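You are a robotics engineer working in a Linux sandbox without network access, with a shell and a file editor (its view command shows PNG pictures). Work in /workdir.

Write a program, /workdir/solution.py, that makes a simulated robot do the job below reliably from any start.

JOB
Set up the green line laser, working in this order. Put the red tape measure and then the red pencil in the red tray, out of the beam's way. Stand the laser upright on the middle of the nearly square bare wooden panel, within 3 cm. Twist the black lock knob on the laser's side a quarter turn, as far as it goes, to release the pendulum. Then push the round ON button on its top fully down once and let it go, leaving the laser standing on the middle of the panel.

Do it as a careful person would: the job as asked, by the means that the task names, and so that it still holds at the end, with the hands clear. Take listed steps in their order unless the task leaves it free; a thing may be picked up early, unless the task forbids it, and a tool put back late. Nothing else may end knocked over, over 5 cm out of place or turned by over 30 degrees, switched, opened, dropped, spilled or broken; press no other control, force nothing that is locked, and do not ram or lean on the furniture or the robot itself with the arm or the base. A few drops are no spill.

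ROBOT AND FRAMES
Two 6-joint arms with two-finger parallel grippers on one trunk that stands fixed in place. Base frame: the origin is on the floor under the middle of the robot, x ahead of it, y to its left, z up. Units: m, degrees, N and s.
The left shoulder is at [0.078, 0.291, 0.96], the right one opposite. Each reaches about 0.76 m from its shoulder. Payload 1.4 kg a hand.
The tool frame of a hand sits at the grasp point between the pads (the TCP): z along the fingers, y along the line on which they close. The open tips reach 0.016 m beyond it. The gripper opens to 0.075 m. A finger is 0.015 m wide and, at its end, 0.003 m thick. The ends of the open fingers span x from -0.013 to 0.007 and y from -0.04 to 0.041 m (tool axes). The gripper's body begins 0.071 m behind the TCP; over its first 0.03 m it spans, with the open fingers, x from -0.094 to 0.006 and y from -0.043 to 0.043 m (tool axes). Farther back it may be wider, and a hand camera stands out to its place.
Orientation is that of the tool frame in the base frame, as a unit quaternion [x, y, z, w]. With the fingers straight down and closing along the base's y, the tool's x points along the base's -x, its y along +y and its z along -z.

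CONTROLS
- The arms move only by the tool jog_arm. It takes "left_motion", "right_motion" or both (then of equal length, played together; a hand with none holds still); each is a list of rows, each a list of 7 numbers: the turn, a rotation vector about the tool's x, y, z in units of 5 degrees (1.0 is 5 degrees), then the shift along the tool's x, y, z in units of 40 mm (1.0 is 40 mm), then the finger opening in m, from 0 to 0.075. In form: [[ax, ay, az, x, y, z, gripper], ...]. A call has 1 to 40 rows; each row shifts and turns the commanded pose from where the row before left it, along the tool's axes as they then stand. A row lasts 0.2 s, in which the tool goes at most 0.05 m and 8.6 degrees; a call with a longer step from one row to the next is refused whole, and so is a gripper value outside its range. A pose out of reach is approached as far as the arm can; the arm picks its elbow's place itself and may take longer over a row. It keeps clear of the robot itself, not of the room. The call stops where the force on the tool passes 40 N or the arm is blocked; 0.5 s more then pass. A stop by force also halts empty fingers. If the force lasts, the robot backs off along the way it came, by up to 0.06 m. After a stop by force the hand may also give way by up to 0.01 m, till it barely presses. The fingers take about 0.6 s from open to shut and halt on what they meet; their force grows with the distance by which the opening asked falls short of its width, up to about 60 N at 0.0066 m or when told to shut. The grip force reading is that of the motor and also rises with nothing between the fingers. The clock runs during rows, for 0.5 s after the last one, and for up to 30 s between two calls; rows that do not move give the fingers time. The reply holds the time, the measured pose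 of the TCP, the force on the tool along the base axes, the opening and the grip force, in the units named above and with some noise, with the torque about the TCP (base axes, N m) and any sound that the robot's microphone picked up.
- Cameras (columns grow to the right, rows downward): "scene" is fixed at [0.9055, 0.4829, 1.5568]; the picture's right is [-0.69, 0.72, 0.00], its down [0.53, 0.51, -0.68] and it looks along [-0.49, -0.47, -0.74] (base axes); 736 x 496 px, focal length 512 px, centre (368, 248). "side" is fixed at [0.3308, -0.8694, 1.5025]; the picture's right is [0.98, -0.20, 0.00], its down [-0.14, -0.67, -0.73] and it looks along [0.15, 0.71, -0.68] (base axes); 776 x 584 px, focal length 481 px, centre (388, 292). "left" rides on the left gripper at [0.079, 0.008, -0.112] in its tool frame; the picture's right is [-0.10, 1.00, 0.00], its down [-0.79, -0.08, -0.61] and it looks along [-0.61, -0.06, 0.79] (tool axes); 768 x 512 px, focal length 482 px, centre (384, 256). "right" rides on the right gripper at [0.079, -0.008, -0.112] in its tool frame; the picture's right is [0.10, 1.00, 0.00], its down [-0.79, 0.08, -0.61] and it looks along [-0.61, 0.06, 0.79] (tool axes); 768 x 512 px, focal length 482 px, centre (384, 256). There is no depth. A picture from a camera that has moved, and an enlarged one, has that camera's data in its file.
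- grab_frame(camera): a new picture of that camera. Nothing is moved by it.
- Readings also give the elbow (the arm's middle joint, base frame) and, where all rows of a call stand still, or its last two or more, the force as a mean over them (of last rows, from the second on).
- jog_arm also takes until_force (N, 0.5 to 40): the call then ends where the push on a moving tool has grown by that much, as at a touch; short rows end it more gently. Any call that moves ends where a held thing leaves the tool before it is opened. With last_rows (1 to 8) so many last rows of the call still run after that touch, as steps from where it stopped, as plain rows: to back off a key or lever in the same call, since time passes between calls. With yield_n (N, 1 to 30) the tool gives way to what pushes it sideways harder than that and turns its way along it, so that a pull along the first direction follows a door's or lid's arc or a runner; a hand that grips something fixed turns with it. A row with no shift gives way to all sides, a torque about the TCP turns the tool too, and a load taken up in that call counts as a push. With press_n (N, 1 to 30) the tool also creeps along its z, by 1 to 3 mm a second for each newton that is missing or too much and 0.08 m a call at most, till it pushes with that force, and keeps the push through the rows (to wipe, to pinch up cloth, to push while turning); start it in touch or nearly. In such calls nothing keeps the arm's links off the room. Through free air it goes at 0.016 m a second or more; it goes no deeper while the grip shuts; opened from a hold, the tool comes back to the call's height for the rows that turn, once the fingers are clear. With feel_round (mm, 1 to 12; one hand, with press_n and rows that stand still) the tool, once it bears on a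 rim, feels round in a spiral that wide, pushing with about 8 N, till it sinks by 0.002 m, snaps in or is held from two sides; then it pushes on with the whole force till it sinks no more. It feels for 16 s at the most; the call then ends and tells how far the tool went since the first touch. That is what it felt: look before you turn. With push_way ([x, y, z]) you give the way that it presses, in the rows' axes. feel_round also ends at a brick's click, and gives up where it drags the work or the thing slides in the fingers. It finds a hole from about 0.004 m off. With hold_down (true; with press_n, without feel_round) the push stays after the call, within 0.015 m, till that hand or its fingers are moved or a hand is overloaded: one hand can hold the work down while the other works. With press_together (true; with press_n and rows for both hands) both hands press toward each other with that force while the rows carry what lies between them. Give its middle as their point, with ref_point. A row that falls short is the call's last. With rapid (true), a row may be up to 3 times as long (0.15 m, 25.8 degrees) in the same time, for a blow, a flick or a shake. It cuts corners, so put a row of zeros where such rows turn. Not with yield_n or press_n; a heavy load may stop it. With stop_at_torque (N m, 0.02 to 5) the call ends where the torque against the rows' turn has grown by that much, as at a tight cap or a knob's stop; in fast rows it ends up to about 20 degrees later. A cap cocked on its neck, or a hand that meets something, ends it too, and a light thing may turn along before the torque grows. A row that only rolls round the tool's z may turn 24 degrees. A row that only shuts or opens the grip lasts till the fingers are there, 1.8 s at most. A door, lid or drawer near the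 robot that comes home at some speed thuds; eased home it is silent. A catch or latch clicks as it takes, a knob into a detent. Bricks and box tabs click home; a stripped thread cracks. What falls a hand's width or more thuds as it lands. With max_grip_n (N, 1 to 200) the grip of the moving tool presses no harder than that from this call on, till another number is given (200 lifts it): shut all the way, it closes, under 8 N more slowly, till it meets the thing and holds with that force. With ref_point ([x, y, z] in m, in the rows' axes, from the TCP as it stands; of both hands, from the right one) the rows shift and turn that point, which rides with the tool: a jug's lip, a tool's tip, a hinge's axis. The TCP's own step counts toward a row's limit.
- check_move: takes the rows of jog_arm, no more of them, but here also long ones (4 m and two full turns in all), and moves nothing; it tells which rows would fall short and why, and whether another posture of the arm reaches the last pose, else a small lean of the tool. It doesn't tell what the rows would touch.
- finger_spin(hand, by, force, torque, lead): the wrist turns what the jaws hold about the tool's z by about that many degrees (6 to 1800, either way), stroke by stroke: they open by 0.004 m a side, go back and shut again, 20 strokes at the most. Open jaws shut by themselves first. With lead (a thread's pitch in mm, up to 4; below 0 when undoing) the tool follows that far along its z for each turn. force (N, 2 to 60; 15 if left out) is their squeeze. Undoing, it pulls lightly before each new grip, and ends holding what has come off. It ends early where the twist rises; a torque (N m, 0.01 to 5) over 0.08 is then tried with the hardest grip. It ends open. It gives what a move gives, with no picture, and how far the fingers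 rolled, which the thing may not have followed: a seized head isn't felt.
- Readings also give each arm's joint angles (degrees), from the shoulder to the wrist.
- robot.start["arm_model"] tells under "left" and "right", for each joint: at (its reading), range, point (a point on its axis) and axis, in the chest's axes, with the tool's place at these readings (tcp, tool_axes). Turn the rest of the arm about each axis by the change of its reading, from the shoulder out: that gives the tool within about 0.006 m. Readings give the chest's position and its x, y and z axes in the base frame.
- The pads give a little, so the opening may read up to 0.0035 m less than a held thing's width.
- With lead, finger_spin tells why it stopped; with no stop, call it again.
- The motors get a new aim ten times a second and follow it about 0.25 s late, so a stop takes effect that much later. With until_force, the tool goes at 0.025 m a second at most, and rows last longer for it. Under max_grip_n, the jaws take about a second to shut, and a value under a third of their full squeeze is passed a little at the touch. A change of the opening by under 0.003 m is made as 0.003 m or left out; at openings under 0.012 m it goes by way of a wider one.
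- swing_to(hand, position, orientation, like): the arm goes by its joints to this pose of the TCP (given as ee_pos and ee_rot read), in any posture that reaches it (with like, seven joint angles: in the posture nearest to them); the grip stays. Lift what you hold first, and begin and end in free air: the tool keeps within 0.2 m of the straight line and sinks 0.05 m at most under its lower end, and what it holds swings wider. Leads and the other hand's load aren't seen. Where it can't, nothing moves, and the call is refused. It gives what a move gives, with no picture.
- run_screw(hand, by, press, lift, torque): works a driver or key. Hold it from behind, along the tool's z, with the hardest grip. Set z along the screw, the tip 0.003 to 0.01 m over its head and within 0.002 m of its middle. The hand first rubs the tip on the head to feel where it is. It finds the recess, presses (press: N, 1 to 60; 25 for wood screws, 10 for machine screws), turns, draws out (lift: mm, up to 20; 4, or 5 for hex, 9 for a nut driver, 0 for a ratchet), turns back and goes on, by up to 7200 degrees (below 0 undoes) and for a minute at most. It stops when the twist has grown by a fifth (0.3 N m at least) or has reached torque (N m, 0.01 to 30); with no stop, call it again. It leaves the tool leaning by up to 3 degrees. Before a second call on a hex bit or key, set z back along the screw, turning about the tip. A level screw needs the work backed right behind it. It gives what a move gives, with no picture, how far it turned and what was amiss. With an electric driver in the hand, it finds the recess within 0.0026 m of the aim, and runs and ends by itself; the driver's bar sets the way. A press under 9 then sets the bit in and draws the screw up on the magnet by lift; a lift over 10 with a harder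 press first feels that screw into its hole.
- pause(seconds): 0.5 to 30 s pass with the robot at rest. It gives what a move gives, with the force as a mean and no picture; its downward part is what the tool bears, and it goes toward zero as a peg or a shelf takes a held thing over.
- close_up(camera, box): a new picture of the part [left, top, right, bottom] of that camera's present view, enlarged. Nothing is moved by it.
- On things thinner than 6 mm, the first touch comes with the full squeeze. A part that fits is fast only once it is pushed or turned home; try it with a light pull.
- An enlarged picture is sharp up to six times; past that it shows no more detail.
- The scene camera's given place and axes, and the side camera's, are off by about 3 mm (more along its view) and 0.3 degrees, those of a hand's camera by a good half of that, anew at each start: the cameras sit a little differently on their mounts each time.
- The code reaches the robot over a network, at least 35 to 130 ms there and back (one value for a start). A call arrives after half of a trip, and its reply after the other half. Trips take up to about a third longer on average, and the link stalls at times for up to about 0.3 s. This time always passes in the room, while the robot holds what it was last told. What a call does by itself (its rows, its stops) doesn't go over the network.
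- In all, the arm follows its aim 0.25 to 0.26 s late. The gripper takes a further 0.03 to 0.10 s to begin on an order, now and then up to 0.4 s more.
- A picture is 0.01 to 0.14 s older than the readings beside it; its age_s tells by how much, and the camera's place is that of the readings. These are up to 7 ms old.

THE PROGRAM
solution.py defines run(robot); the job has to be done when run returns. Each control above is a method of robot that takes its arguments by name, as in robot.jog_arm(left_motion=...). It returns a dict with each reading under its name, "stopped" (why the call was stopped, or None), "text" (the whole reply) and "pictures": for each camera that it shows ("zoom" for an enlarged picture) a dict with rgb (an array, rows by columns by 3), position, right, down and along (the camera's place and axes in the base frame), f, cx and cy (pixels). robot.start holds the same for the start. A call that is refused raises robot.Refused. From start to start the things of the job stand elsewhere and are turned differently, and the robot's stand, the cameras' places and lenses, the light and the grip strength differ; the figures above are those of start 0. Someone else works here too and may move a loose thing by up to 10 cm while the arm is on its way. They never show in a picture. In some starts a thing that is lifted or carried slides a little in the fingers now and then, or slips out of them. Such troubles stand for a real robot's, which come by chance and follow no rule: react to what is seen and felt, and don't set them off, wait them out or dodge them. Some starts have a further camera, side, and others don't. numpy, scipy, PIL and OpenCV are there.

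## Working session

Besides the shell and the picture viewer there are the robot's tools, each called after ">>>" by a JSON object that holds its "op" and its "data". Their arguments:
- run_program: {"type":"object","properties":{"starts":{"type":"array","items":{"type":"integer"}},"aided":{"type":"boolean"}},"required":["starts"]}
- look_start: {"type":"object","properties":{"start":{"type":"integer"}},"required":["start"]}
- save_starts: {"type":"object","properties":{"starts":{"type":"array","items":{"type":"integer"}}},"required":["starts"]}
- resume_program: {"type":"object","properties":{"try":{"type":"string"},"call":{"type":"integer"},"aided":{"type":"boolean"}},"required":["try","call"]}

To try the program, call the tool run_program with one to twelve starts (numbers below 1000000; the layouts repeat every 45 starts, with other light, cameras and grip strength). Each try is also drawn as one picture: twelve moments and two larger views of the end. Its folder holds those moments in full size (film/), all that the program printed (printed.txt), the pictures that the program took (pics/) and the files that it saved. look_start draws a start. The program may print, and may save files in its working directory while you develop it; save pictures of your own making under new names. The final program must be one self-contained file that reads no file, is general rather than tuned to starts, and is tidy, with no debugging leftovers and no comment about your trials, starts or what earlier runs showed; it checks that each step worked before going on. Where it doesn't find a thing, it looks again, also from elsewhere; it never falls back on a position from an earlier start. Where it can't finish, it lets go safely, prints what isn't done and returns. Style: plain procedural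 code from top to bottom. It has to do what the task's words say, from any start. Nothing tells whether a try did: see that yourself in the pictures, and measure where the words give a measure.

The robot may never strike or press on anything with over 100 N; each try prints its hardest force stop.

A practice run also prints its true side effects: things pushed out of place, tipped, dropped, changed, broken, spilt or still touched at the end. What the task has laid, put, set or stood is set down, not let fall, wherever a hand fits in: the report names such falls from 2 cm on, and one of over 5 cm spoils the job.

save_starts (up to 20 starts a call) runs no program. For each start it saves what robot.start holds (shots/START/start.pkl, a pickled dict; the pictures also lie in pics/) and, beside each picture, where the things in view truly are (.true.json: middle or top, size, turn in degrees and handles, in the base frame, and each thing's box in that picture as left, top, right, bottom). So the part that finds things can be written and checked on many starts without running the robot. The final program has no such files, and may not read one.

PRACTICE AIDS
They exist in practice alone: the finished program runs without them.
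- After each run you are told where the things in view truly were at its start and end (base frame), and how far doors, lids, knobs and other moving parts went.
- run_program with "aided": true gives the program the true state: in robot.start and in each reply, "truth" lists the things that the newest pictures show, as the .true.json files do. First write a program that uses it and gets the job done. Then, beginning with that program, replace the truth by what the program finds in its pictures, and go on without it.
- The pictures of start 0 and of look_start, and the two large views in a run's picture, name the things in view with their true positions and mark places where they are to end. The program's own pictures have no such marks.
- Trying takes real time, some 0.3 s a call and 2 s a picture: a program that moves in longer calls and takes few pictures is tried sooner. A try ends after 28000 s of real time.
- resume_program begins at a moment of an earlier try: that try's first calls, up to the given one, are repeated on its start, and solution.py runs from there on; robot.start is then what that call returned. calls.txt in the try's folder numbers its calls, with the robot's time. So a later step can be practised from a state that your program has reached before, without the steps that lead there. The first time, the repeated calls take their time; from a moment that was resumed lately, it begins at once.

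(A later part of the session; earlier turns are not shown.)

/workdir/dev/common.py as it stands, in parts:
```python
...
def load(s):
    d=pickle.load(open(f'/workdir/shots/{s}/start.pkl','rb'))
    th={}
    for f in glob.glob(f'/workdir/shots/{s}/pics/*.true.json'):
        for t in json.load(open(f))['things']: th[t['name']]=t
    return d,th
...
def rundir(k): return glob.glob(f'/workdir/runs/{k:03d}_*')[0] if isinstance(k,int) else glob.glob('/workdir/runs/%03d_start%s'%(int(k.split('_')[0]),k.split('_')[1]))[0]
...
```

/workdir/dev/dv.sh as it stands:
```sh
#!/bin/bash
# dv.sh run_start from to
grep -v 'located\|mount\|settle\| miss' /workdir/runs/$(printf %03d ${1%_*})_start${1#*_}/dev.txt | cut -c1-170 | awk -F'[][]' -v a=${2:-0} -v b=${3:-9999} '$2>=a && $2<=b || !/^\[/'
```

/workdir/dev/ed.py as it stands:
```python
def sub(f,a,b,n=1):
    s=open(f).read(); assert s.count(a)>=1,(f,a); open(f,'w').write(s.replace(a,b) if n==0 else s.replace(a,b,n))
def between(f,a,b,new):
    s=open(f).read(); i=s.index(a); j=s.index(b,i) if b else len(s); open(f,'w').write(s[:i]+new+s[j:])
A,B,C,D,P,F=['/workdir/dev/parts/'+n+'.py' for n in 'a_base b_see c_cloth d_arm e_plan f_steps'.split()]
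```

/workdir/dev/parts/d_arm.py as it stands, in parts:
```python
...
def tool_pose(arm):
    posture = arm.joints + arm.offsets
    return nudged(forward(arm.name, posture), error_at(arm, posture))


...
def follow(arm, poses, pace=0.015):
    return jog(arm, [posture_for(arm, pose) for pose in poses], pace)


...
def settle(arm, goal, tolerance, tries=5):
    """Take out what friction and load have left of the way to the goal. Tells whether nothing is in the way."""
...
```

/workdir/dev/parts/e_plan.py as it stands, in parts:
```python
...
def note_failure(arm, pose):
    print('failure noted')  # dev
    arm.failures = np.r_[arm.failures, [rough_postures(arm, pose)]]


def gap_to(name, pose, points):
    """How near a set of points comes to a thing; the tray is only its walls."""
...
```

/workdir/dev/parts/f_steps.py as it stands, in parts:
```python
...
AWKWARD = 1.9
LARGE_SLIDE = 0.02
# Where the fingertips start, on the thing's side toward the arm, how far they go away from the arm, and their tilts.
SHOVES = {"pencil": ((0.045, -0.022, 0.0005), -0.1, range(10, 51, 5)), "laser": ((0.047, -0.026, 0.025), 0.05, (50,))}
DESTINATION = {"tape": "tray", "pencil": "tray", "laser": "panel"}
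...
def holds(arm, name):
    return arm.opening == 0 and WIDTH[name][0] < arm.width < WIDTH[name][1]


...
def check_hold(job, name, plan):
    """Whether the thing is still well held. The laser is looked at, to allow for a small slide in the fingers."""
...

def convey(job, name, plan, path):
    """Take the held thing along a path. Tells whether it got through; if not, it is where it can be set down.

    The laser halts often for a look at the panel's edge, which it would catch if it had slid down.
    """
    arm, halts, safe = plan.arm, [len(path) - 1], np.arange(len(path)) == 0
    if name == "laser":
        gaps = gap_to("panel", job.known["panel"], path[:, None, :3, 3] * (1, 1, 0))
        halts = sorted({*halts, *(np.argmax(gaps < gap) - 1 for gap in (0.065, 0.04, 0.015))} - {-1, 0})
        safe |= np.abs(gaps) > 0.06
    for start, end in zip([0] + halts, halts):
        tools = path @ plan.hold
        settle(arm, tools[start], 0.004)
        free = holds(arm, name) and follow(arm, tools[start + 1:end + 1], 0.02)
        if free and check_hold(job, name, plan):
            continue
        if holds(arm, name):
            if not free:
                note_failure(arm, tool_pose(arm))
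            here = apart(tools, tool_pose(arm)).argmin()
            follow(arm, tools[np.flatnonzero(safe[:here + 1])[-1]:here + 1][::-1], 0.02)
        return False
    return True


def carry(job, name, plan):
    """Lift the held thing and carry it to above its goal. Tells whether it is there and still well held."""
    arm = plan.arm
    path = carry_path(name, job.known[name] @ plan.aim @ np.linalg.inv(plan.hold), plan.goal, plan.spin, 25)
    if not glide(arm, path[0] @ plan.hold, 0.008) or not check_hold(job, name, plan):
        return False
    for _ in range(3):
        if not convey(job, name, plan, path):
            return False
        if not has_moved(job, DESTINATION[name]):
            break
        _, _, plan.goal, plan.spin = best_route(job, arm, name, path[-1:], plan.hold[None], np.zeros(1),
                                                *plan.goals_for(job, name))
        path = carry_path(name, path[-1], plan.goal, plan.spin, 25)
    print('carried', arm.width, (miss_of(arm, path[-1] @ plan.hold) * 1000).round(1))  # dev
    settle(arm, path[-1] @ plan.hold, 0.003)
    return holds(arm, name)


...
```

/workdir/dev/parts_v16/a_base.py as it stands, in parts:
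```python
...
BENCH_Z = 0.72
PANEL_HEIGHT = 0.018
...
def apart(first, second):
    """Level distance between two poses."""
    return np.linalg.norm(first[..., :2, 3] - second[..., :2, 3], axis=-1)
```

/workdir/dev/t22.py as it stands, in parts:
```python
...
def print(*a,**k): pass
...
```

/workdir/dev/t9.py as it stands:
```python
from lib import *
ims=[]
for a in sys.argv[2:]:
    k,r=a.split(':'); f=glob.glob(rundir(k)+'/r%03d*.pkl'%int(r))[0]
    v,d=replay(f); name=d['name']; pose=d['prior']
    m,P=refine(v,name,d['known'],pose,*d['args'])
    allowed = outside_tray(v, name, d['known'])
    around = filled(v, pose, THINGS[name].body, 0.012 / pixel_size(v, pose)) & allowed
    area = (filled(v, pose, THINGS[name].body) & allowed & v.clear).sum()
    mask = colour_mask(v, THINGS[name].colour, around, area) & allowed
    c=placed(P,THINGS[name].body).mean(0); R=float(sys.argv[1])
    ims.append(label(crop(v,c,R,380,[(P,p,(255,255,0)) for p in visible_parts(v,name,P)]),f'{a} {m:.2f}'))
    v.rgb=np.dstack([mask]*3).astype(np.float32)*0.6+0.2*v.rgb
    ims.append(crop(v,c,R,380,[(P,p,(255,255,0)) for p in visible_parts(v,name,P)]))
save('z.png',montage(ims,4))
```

```bash
cd /workdir/dev && python an.py 28
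```

```text
== 028_start315
   [74] confirm pencil f482 0.62 [47.2 17.1 0. -1.3] [ 0.5685 -0.1233] 0.72 -1.2
   [74] confirm pencil f482 0.12 [13.2 -1. 0. 0.2] [ 0.4917 -0.1224] 0.72 -1.0
   [74] confirm pencil f482 0.92 [72.8 -1.5 0. 0. ] [ 0.5913 -0.1237] 0.72 -1.2
   [74] confirm pencil f482 0.94 [-27.2 0. 0. 0.1] [ 0.5912 -0.1243] 0.72 -1.1
   [74] confirm pencil f482 0.23 [-19.8 0.5 0. 0.1] [ 0.6386 -0.1246] 0.72 -1.1
   [76] failure noted
   [112] confirm laser f482 0.58 [-3.5 1.3 -1.5 -0.5] [0.5508 0.311 ] 0.7217 57.3
   [115] confirm laser f482 0.53 [ 0.1 0.1 -0.3 0.1] [0.5509 0.3111] 0.7215 57.3
   [118] confirm laser f482 0.43 [ 0.8 1.2 -0.1 2.6] [0.5517 0.3123] 0.7214 59.9
   [124] hold 0.71 [ 3.1 -2.1 -1.5 -0.7 -1.1 -2.5] 0.0701
   [164] BLOCKED [17.1 7.3 3.8]
   [211] confirm laser f482 0.53 [ 2.1 -4. -3.4 -0.1] [0.5251 0.0665] 0.736 -67.1
   tar0.2/0.1 per0.7/0.3 per0.7/0.4 r1.00 c246 lal3.2/0.4 c2 lar1.2/0.9 c4 twr0.2 -45 46 c4 prl1.1 pT/0.3 p1/-0.1 c4
== 028_start316
   side tar1.0/0.8 per0.8/0.3 r1.00 c238 lal1.5/0.2 c4 twr0.7 -45 45 c5 prl0.4 pT/-4.0 p1/-4.8 c5
== 028_start317
   [53] confirm tape f482 0.0 [0. 0. 0. 0.] [ 0.4355 -0.2082] 0.72 -35.1
   [55] failure noted
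   [57] confirm tape f2861 0.0 [ 0. -0. 0. 0.] [ 0.4355 -0.2082] 0.72 -35.1
   [78] confirm tray f1171 0.42 [-0.5 0.1 -3.9 -0. ] [ 0.5389 -0.4988] 0.7239 -0.2
   [115] shove laser 1.9 0 50
   [118] confirm laser f482 0.42 [ 0.2 0.1 -0.9 -0.3] [0.5942 0.2971] 0.7195 -20.0
   [127] shoved [-2.3 3.3 -0.7] [-11.0, -0.7, 3.7]
   [132] confirm laser f2861 0.94 [ 22.4 3.5 0.6 -21.4] [0.618 0.301] 0.72 -41.5
   side tar0.9/0.4 tar1.0/0.4 per0.6/0.3 r1.00 c255 lal2.9/2.0 c268 lal0.7/0.5 c1 twr0.2 -45 45 c3 prl0.8 pT/-3.8 p1/-3.9 c3
== 028_start318
   [67] miss [-0.2 4.6 -2.1 0.3 -0. -0.7] 29
   [134] STOP None True [5.5, -3.5, 0.0] [ -32. 69. 26. 85. 6. -104.]
   tar0.4/0.3 per1.6/0.9 r1.00 c306 lal3.3/0.8 c4 twr0.3 -45 45 c4 prl1.1 pT/-2.5 p1/-2.8 c4
== 028_start319
   [62] miss [-0.5 5.7 1.7 0.3 0.6 -0.5] 33
   tar0.4/0.3 per1.8/1.1 r1.00 c234 lal1.1/0.3 c2 twl0.6 -45 46 c4 prr0.6 pT/-3.9 p1/-4.2 c4
== 028_start320
   [64] miss [ 4.9 0.9 -7.6 -0.1 0. -0.6] 29
   [140] pinch failed [ -0.6 -2. -62.9]
   [142] failure noted
   [200] miss [-4.5 -9.5 4.8 -0.4 0.2 0.2] 16
   tar0.6/0.1 per0.5/0.3 r1.00 c277 lal2.6/0.1 c3 lar1.1/0.3 c3 lar1.6/0.6 c2 twr0.6 -45 45 c1 prr0.6 pT/-2.7 p1/-3.2 c1
== 028_start321
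   [114] BLOCKED [-11.8 8.6 -17.1]
   [117] hold 1.0 [-26.8 63. -20.8 39.5 18. 1.4] 0.0694
   [120] STOP stopped in row 5 (left hand): the held thing left the tool; the commanded pose is now the measured one False [0.4, 0.2, 1.3] [ -7. 50. 73. 
   [125] confirm laser f2236 0.24 [ 3. 0.2 -18.1 7.5] [0.548 0.2307] 0.7196 -155.4
   [147] hold 0.82 [-12.5 19.6 -48.2 1.2 0.3 -0.3] 0.0694
   tar0.7/0.3 per1.9/0.8 r1.00 c289 lal1.2/1.1 c275 lal0.6/0.5 c194 lal0.5/0.4 c2 twl0.0 -44 45 c0 prr2.3 pT/-1.4 p1/-2.7 c0
== 028_start322
   [105] hold 0.62 [ 0.6 -1.1 -16.8 -0.2 -1.5 0. ] 0.0701
   [112] hold 1.0 [ -3.7 -5.1 -35.6 -12.7 1.8 -1.7] 0.0699
   [120] LEANING 10.3 0.7332
   [123] LEANING 10.8 0.731
   [126] LEANING 10.8 0.7311
   [129] LEANING 10.7 0.7307
   tar0.2/0.2 per0.7/0.3 r1.00 c252 lal2.8/1.4 c144 lal0.9/0.4 c2 twl0.3 -44 45 c3 prr0.8 pT/-2.8 p1/-3.1 c3
== 028_start323
   [73] miss [ 2.8 4.5 -3.1 0.4 -0.1 0.2] 30
   [100] miss [-2.4 5.7 -0.6 0.2 0. -0.3] 25
   [106] confirm laser f482 0.07 [-14.9 -1.8 -2.8 6. ] [0.5227 0.2098] 0.72 17.5
   [106] failure noted
   [109] confirm laser f2790 0.1 [-0. 6.3 -3. 3.9] [0.5375 0.2179] 0.7199 15.5
   [137] hold 0.77 [ 1.4 4.3 -1. 2.8 -1. -0.2] 0.0697
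   [140] hold 0.74 [-1.2 -4.3 1.4 -2.6 0.9 0.7] 0.0697
   [152] down [-0.4 2.2 7.9 0.5 0.3 0.1] [-8.0, 8.4, 0.4] 0.0697
   [161] miss [-0. -5.2 2.4 -0.7 0.1 1.2] 18
   side tar0.6/0.4 per1.0/0.5 r1.00 c270 lal2.7/0.3 c315 lal2.5/0.8 c7 twr0.5 -45 45 c8 prr0.6 pT/-3.6 p1/-4.1 c8
== 028_start324
   [66] miss [ 4.3 6.8 -3.6 0.7 0.3 -0. ] 88
   [117] hold 0.65 [ -8.3 3.1 -43.8 0.9 2.4 0.8] 0.0698
   [144] hold 0.92 [ 0.2 1.1 -7. 0.5 -0.6 0.8] 0.0698
   [156] confirm panel f1684 0.57 [-13.8 3.8 1. -0.6] [ 0.5407 -0.0488] 0.7146 -6.5
   [186] hold 0.91 [ 1. -0.6 -5.4 -0.9 -1.1 0. ] 0.0698
   [201] miss [ 4.4 1.9 -1.9 0.2 -0.2 0.4] 55
   side tar0.3/0.2 per1.1/0.5 r1.00 c326 lal3.6/0.9 c189 lal3.2/0.4 c6 lar1.0/0.6 c6 twl0.0 -45 45 c6 prr1.0 pT/-3.0 p1/-3.3 c6
== 028_start325
   [46] confirm tape f482 0.04 [-13.6 50.8 0. 47.3] [ 0.4607 -0.2129] 0.7195 87.7
   [48] failure noted
   [50] confirm tape f2211 0.0 [0. 0. 0. 0.] [ 0.4743 -0.2637] 0.72 40.4
   [77] miss [ 0. 4.7 -2.7 0.6 0.2 0. ] 77
   [102] miss [-0.6 4.4 -3. 0.8 -0.1 0.4] 84
   [157] turned [-2.5 -6.8 4.3 -1.1 -0.4 -0.6] 0.0077 [-5.6, 5.4, 6.2] [-0.31, 0.35, -0.08]
   tar1.0/0.5 tar1.0/0.5 per1.3/0.1 r1.00 c217 lal0.3/0.1 c4 twl0.1 -44 45 c4 prr1.6 pT/-3.6 p1/-3.8 c4
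== 028_start326
   [146] turned [-2.1 -6.5 3.9 -0.5 0.5 -0.7] 0.0075 [-4.9, 1.0, 5.1] [-0.25, 0.24, -0.1]
   [152] confirm laser f482 0.58 [-1.9 -3.2 -0.2 -1.5] [0.4996 0.0756] 0.7374 -114.2
   side tar0.6/0.2 per0.6/0.3 r1.00 c311 lal1.7/0.8 c4 twl0.3 -45 44 c4 prl0.6 pT/-2.7 p1/-3.1 c4
```

```bash
cd /workdir/dev && grep -v 'located\|mount' ../runs/028_start320/dev.txt | awk -F'[][]' '$2>=122 && $2<=160' | cut -c1-160; echo; grep -v 'located\|mount' ../runs/028_start321/dev.txt | awk -F'[][]' '$2>=100 && $2<=130' | cut -c1-160; echo;  grep -v 'located\|mount' ../runs/028_start322/dev.txt | awk -F'[][]' '$2>=98 && $2<=121' | cut -c1-160; cat > lg.py <<'E'
import pickle,sys
from common import rundir
L=pickle.load(open(rundir(sys.argv[1])+'/log.pkl','rb'))
for i in range(int(sys.argv[2]),int(sys.argv[3])+1):
    n,kw,rr=L[i]
    if n!='jog_arm': print(i,n,kw.get('camera')); continue
    h='left' if 'left_motion' in kw else 'right'
    print(i,h[0],len(kw.get(h+'_motion',[])),rr.get('time_s'),rr.get(h+'_ee_pos'),rr.get(h+'_grip_width'),rr.get(h+'_wrist_force'),rr.get(h+'_moment'),rr.get('stopped') or '',rr.get('heard') or '', 'OOR' if 'out of reach' in rr['text'] else '')
E
python lg.py 28_320 135 143
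```

```text
[122] carried 0.0698 [0.2 2.9 0.2]
[122]    settle [0.2 2.9 0.2] [ 0.06  1.01 -2.24  2.64 -1.16 -0.87]
[124] down [ 0.3  0.   3.4 -0.3 -0.2 -0.2] [-3.9, 3.2, -0.2] 0.0698
[125] relaxed [ 0.   0.1  3.  -0.2 -0.1 -0.1] [3.1, -2.6, 3.2]
[129] confirm panel f1479 0.94 [ 0. -0.  0. -0.] [ 0.4862 -0.0449] 0.7253 80.5
[130] confirm laser f2371 0.82 [ 2.4  1.9 -1.   0.3] [ 0.4886 -0.0432] 0.74 15.2
[130] off centre 0.003
[130] plan laser right 1.1 0.3 -75 [ 0.486 -0.045  0.738]
[133]   miss [ 1.7 -2.  -0.6 -0.1 -0.1 -0.1] 127
[133] confirm laser f482 0.9 [-0.5 -0.9 -1.2  0.1] [ 0.4882 -0.0441] 0.7388 15.3
[136]   miss [-0.3 -0.3 -0.1 -0.1  0.  -0.1] 127
[136] confirm laser f482 0.94 [ 0.3 -0.7  0.6 -0. ] [ 0.4885 -0.0448] 0.7394 15.3
[139]   miss [ 0.3 -0.  -0.8 -0.   0.  -0. ] 131
[139] confirm laser f482 0.9 [-0.1  0.2 -0.2 -0. ] [ 0.4884 -0.0446] 0.7392 15.3
[139]    settle [-0.5 -0.2 -2.5] [ 0.17  0.39 -0.21  0.15 -0.2   0.37]
[140] pinch failed [ -0.6  -2.  -62.9]
[142] failure noted
[144] confirm panel f1479 0.94 [-0.   0.3  0.   0. ] [ 0.4862 -0.0446] 0.7253 80.5
[145] confirm laser f2371 0.82 [ 0.2  1.9  0.8 -0.2] [ 0.4886 -0.0427] 0.74 15.1
[145] off centre 0.0031
[145] plan laser right 1.6 0.6 -75 [ 0.486 -0.045  0.738]
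[148]   miss [ 0.1 -0.5 -0.2  0.   0.  -0. ] 117
[148] confirm laser f482 0.87 [-0.3 -1.1 -1.  -0. ] [ 0.4883 -0.0438] 0.739 15.0
[151]   miss [-1.2  2.7 -0.3  0.1  0.1  0.3] 133
[151] confirm laser f482 0.92 [ 0.9 -1.5  0.3 -0.2] [ 0.4892 -0.0453] 0.7393 14.8
[154]   miss [ 0.2 -0.5  0.2 -0.1  0.1 -0.1] 99
[154] confirm laser f482 0.96 [-1.2  1.8 -0.2  0.4] [ 0.4881 -0.0435] 0.7391 15.2
[154]    settle [4.3 2.2 4. ] [ 0.26  0.32 -1.76  1.12  0.03  0.57]
[155]    settle [1.5 1.7 1.2] [ 0.05  0.32 -0.96  0.36  0.08 -0.28]
[156]    settle [-0.6 -1.6 -2.2] [ 0.05  0.06  0.41 -0.01  0.05  0.34]
[157]    settle [0.1 1.7 1.1] [-0.04 -0.08 -0.09 -0.33 -0.08 -0.48]
[158]    settle [ 0.1 -1.2  1.3] [-0.02  0.18 -0.63  0.93  0.05  0.41]
[160]    settle [ 0.2 -1.7 -4. ] [ 0.27  0.3   0.29 -0.31 -0.22 -0.27]

[100]   miss [ 1.5  2.4 -0.5 -0.3 -0.4  0.3] 132
[100] confirm laser f482 0.93 [-0.3  1.   1.  -0.2] [0.5436 0.2787] 0.7208 -176.0
[103]   miss [-0.8  0.  -0.7 -0.   0.1  0. ] 148
[103] confirm laser f482 0.93 [ 0.1 -0.3  0.2 -0. ] [0.5437 0.2784] 0.721 -176.0
[106]   miss [-0.1 -0.2 -0.5 -0.1 -0.   0.2] 136
[106] confirm laser f482 0.92 [-0.2  0.2 -0.3 -0.2] [0.5435 0.2786] 0.7207 -176.3
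[106]    settle [-1.9  0.8 -2.2] [ 0.03  0.59 -0.43  0.45  0.05 -0.39]
[107]    settle [-1.5 -2.1 -2. ] [ 0.03  1.13 -1.55  0.78 -0.11 -0.27]
[108]    settle [ 0.  -1.4  0.3] [ 0.03 -0.14  0.21 -0.64 -0.04  0.72]
[109] width laser 0.0698 [ 0.4 -0.5 -0.2]
[112] hold 0.95 [-0.1 -1.3 -0.5 -0.4 -0.1  0.9] 0.0698
[112]    settle [12.6 -8.9 16. ] [-0.07 -1.04 -2.8   2.14 -0.24 -1.03]
[113]    settle [-7.   4.4 -9.6] [ 0.07  0.55  1.76 -1.31 -0.09  0.01]
[114] BLOCKED [-11.8   8.6 -17.1]
[117] hold 1.0 [-26.8  63.  -20.8  39.5  18.    1.4] 0.0694
[120]   STOP stopped in row 5 (left hand): the held thing left the tool; the commanded pose is now the measured one False [0.4, 0.2, 1.3] [ -7.  50.  73.  38. -
[124] confirm panel f1618 1.0 [0. 0. 0. 0.] [ 0.5714 -0.0102] 0.723 -0.8
[125] confirm laser f2236 0.24 [  3.    0.2 -18.1   7.5] [0.548  0.2307] 0.7196 -155.4
[127] confirm laser f2236 0.88 [-0.3  0.3  0.1  0.2] [0.5337 0.2618] 0.7193 -155.2
[127] off centre 0.2746
[127] plan laser left 0.6 0.5 35 [ 0.571 -0.01   0.738]
[130]   miss [ 0.2  0.9  0.3 -0.1  0.1  0.3] 170
[130] confirm laser f482 0.92 [-0.5  0.7  1.  -0.3] [0.5332 0.2625] 0.7203 -155.5

[98]   miss [ 0.  -0.3  0.2 -0.1 -0.2 -0.1] 103
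[98] confirm laser f482 0.9 [-0.3  0.4 -0.7 -0. ] [0.5216 0.2566] 0.7205 156.1
[98]    settle [-1.   1.8 -2.7] [ 0.12 -0.47  1.5  -1.08  0.01 -0.18]
[99]    settle [ 0.4 -0.9  2.8] [ 0.02 -0.04 -0.59  0.49 -0.09 -0.07]
[100]    settle [ 0.9  0.9 -2.4] [-0.11  0.2   0.14 -0.12 -0.07  0.45]
[101]    settle [-0.2 -0.6  0.1] [ 0.04  0.12 -0.25  0.11 -0.09 -0.02]
[102] width laser 0.0698 [-0.1 -0.2  0.1]
[105] hold 0.62 [  0.6  -1.1 -16.8  -0.2  -1.5   0. ] 0.0701
[105]    settle [ 2.5 -6.8 32.4] [ 0.07 -0.32 -6.85  6.47  0.46 -0.23]
[106]    settle [-0.  -1.2 -0.1] [ 0.02  0.67 -1.18  0.76 -0.2   0.04]
[109] hold 0.61 [ 0.2  0.2  0.   0.1 -0.1  0.2] 0.0701
[109]    settle [-1.1  0.2 -0.8] [ 0.05 -0.13  0.48 -0.34  0.12 -0.28]
[112] hold 1.0 [ -3.7  -5.1 -35.6 -12.7   1.8  -1.7] 0.0699
[119] confirm panel f3064 0.84 [ 0.  -1.   0.   0.1] [0.4805 0.007 ] 0.7215 63.0
[120] LEANING 10.3 0.7332
[120] confirm laser f3064 0.86 [-1.3 10.3  2.6 -0.4] [0.4967 0.1496] 0.7196 174.5
[120] off centre 0.1436
[120] plan laser left 0.9 0.4 58 [0.48  0.007 0.738]
135 r 1 186.0 [0.4949, -0.0973, 0.878] 0.075 [-0.5, 0.0, -1.8] [-0.05, -0.02, -0.04]   
136 grab_frame right
137 r 1 188.0 [0.4966, -0.0903, 0.8709] 0.075 [10.7, 1.8, 0.3] [-0.08, 0.0, 0.02]   
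138 r 1 188.8 [0.4961, -0.0902, 0.8703] 0.075 [5.3, 0.0, 0.7] [-0.06, 0.01, 0.03]   
139 grab_frame right
140 r 18 193.8 [0.4952, -0.0805, 0.8531] 0.075 [2.6, -9.2, 21.2] [-0.21, 0.75, 0.35]   
141 r 13 197.1 [0.4963, -0.083, 0.8556] 0.075 [0.0, -0.7, 3.9] [-0.06, 0.15, 0.0]   
142 r 6 198.9 [0.4986, -0.0983, 0.8861] 0.075 [-0.6, 0.7, -0.8] [-0.05, -0.07, -0.01]   
143 r 22 203.9 [0.2562, -0.386, 1.0334] 0.075 [-0.7, 0.0, -0.3] [0.0, -0.03, 0.05]   
```

```bash
cd /workdir/dev && export OMP_NUM_THREADS=1 && python - <<'E'
from ed import *
between(F,'def convey(','def carry(','''def retreat(job, name, plan, path):
    """Take the held thing back along the path it came by, to where it can be set down."""
    clear = 0
    if name == "laser":
        if (tool_pose(plan.arm) @ np.linalg.inv(plan.hold))[2, 3] < BENCH_Z + PANEL_HEIGHT / 2:
            return
        edge_gaps = np.abs(gap_to("panel", job.known["panel"], path[:, None, :3, 3] * (1, 1, 0)))
        clear = np.flatnonzero(edge_gaps > 0.06).max(initial=0)
    if clear < len(path) - 1:
        follow(plan.arm, path[clear:][::-1] @ plan.hold, 0.02)


def convey(job, name, plan, path):
    """Take the held thing along a path. Tells whether it got through; if not, it is where it can be set down.

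    The laser is looked at every few centimetres: if it slid down, it would drag on the bench or catch the panel.
    """
    arm = plan.arm
    stride = int(np.ceil(LEG / (apart(path[0], path[1]) + 1e-4))) if name == "laser" else len(path)
    for start in range(0, len(path) - 1, stride):
        tools = path[:start + stride + 1] @ plan.hold
        settle(arm, tools[start], 0.004)
        free = holds(arm, name) and follow(arm, tools[start + 1:], 0.02)
        if free and check_hold(job, name, plan):
            continue
        if holds(arm, name):
            if not free:
                note_failure(arm, tool_pose(arm))
            retreat(job, name, plan, path[:apart(tools, tool_pose(arm)).argmin() + 1])
        return False
    return True


''')
sub(F,'LARGE_SLIDE = 0.02\n','LARGE_SLIDE = 0.02\nLEG = 0.024\n')
E
python t9.py 0.09 28_315:112 28_315:118 28_315:211 28_317:118 28_326:152 28_315:208; grep -v 'located\|mount' ../runs/028_start318/dev.txt | awk -F'[][]' '$2>=105 && $2<=140' | cut -c1-160;  ./dv.sh 28_315 195 225
```

```text
[106]   miss [ 0.3 -1.3  0.2 -0.1 -0.1 -0.2] 137
[106] confirm laser f482 0.96 [-0.1  0.8 -0.5 -0. ] [0.4559 0.3651] 0.7207 62.3
[106]    settle [-0.4 -0.9 -3.1] [ 0.15  0.63 -0.35  0.14 -0.01 -0.18]
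[107]    settle [ 0.3  0.7 -2.6] [-0.04  0.42 -0.1   0.01 -0.08  0.12]
[108]    settle [1.5 0.4 1.3] [-0.29 -0.07 -0.15 -0.01  0.34  0.21]
[109] width laser 0.0698 [1.6 0.2 1.1]
[112] hold 0.92 [ 0.8 -0.5  0.8  0.2  0.1  0.1] 0.0698
[112]    settle [-3.5 -1.3 14.9] [ 0.18 -2.53  0.93  0.64  0.18 -0.66]
[113]    settle [ 1.1 -1.4  0. ] [ 0.04  0.22 -0.43  0.01  0.11  0.06]
[116] hold 0.95 [-0.  -0.1  0.2 -0.1 -0.  -0.3] 0.0698
[116]    settle [ 1.  -1.7 -2.6] [-0.1   0.95 -1.03  0.23  0.61  0.61]
[119] hold 0.89 [ 0.1  0.   0.  -0.  -0.   0.1] 0.0698
[119]    settle [-2.  -0.4 -1.5] [ 0.21 -0.27  0.81 -0.54  0.04 -0.56]
[122] hold 0.86 [-0.1 -0.  -0.1 -0.   0.1  0.2] 0.0698
[122]    settle [ 0.4 -1.5  1.6] [-0.06 -0.1  -0.17 -0.07  0.21 -0.21]
[125] hold 0.97 [-0.   0.  -0.1  0.  -0.1 -0.3] 0.0698
[126] confirm panel f1877 0.84 [-0.1  0.   0.  -0. ] [0.5332 0.0679] 0.7224 -9.4
[127] carried 0.0698 [-1.1 -4.4  2.4]
[127]    settle [-1.1 -4.4  2.4] [-0.14 -0.57  0.71 -1.56  0.34  0.7 ]
[128]    settle [-1.7 -3.5  5.6] [ 0.03  0.18 -1.6   0.63  0.01 -0.07]
[129]    settle [-0.1 -0.3  0.7] [-0.03 -0.54  0.94 -0.68  0.09 -0.08]
[131] down [-1.   0.4  2.3  0.1 -0.3 -0.2] [6.6, -3.6, 2.5] 0.0698
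[132] relaxed [-1.3  0.   1.9  0.2 -0.1 -0.7] [2.9, -1.8, 3.6]
[134]   STOP None True [5.5, -3.5, 0.0] [ -32.   69.   26.   85.    6. -104.]
[136] confirm panel f1877 0.85 [-0.1 -0.1  0.  -0. ] [0.5331 0.0679] 0.7223 -9.4
[137] confirm laser f2717 0.86 [3.1 3.4 0.3 0.4] [0.535  0.0716] 0.7402 -45.3
[137] off centre 0.0041
[137] twist right 6 0.3046822559435842
[140]   miss [ 2.   0.1 -2.  -0.4 -0.1  0.1] 69
[140] confirm laser f482 0.91 [-1.9  0.7 -2.8 -0.5] [0.5331 0.0723] 0.7373 -45.8
[199] confirm laser f482 0.9 [-2.  -0.2 -0.1 -0.8] [0.5229 0.0676] 0.7391 -67.8
[199] fin 46
[201] confirm panel f1747 0.92 [ 0.3  0.3  0.  -0. ] [0.5265 0.0658] 0.7296 90.5
[202] confirm laser f3018 0.97 [2.3 1.7 2.  0.6] [0.5251 0.0694] 0.7411 -67.1
[202] off centre 0.0038
[202] press left 45 25 1.0891931784825275
[205] confirm laser f482 0.82 [-2.8  0.5 -1.1  0. ] [0.5224 0.0698] 0.7399 -67.1
[208] confirm laser f482 0.74 [ 0.6  0.7 -0.6  0.2] [0.523  0.0705] 0.7393 -66.9
[211] confirm laser f482 0.53 [ 2.1 -4.  -3.4 -0.1] [0.5251 0.0665] 0.736 -67.1
[218]   HEARD click
[218] pushed True [ 1.   0.9  0.3 -0.1 -0.4  0. ] [-1.1, 0.3, 5.2]
[219] pushed 1 [ 0.9  0.9 -0.1 -0.1 -0.5  0. ] [-2.6, 1.3, 7.9]
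[224] confirm panel f1747 0.92 [ 0.1  0.   0.  -0. ] [0.5266 0.0658] 0.7295 90.5
[225] confirm laser f3018 0.95 [ 0.3  2.9  5.3 -0.1] [0.5254 0.0693] 0.7412 -67.2
[225] off centre 0.0037
```

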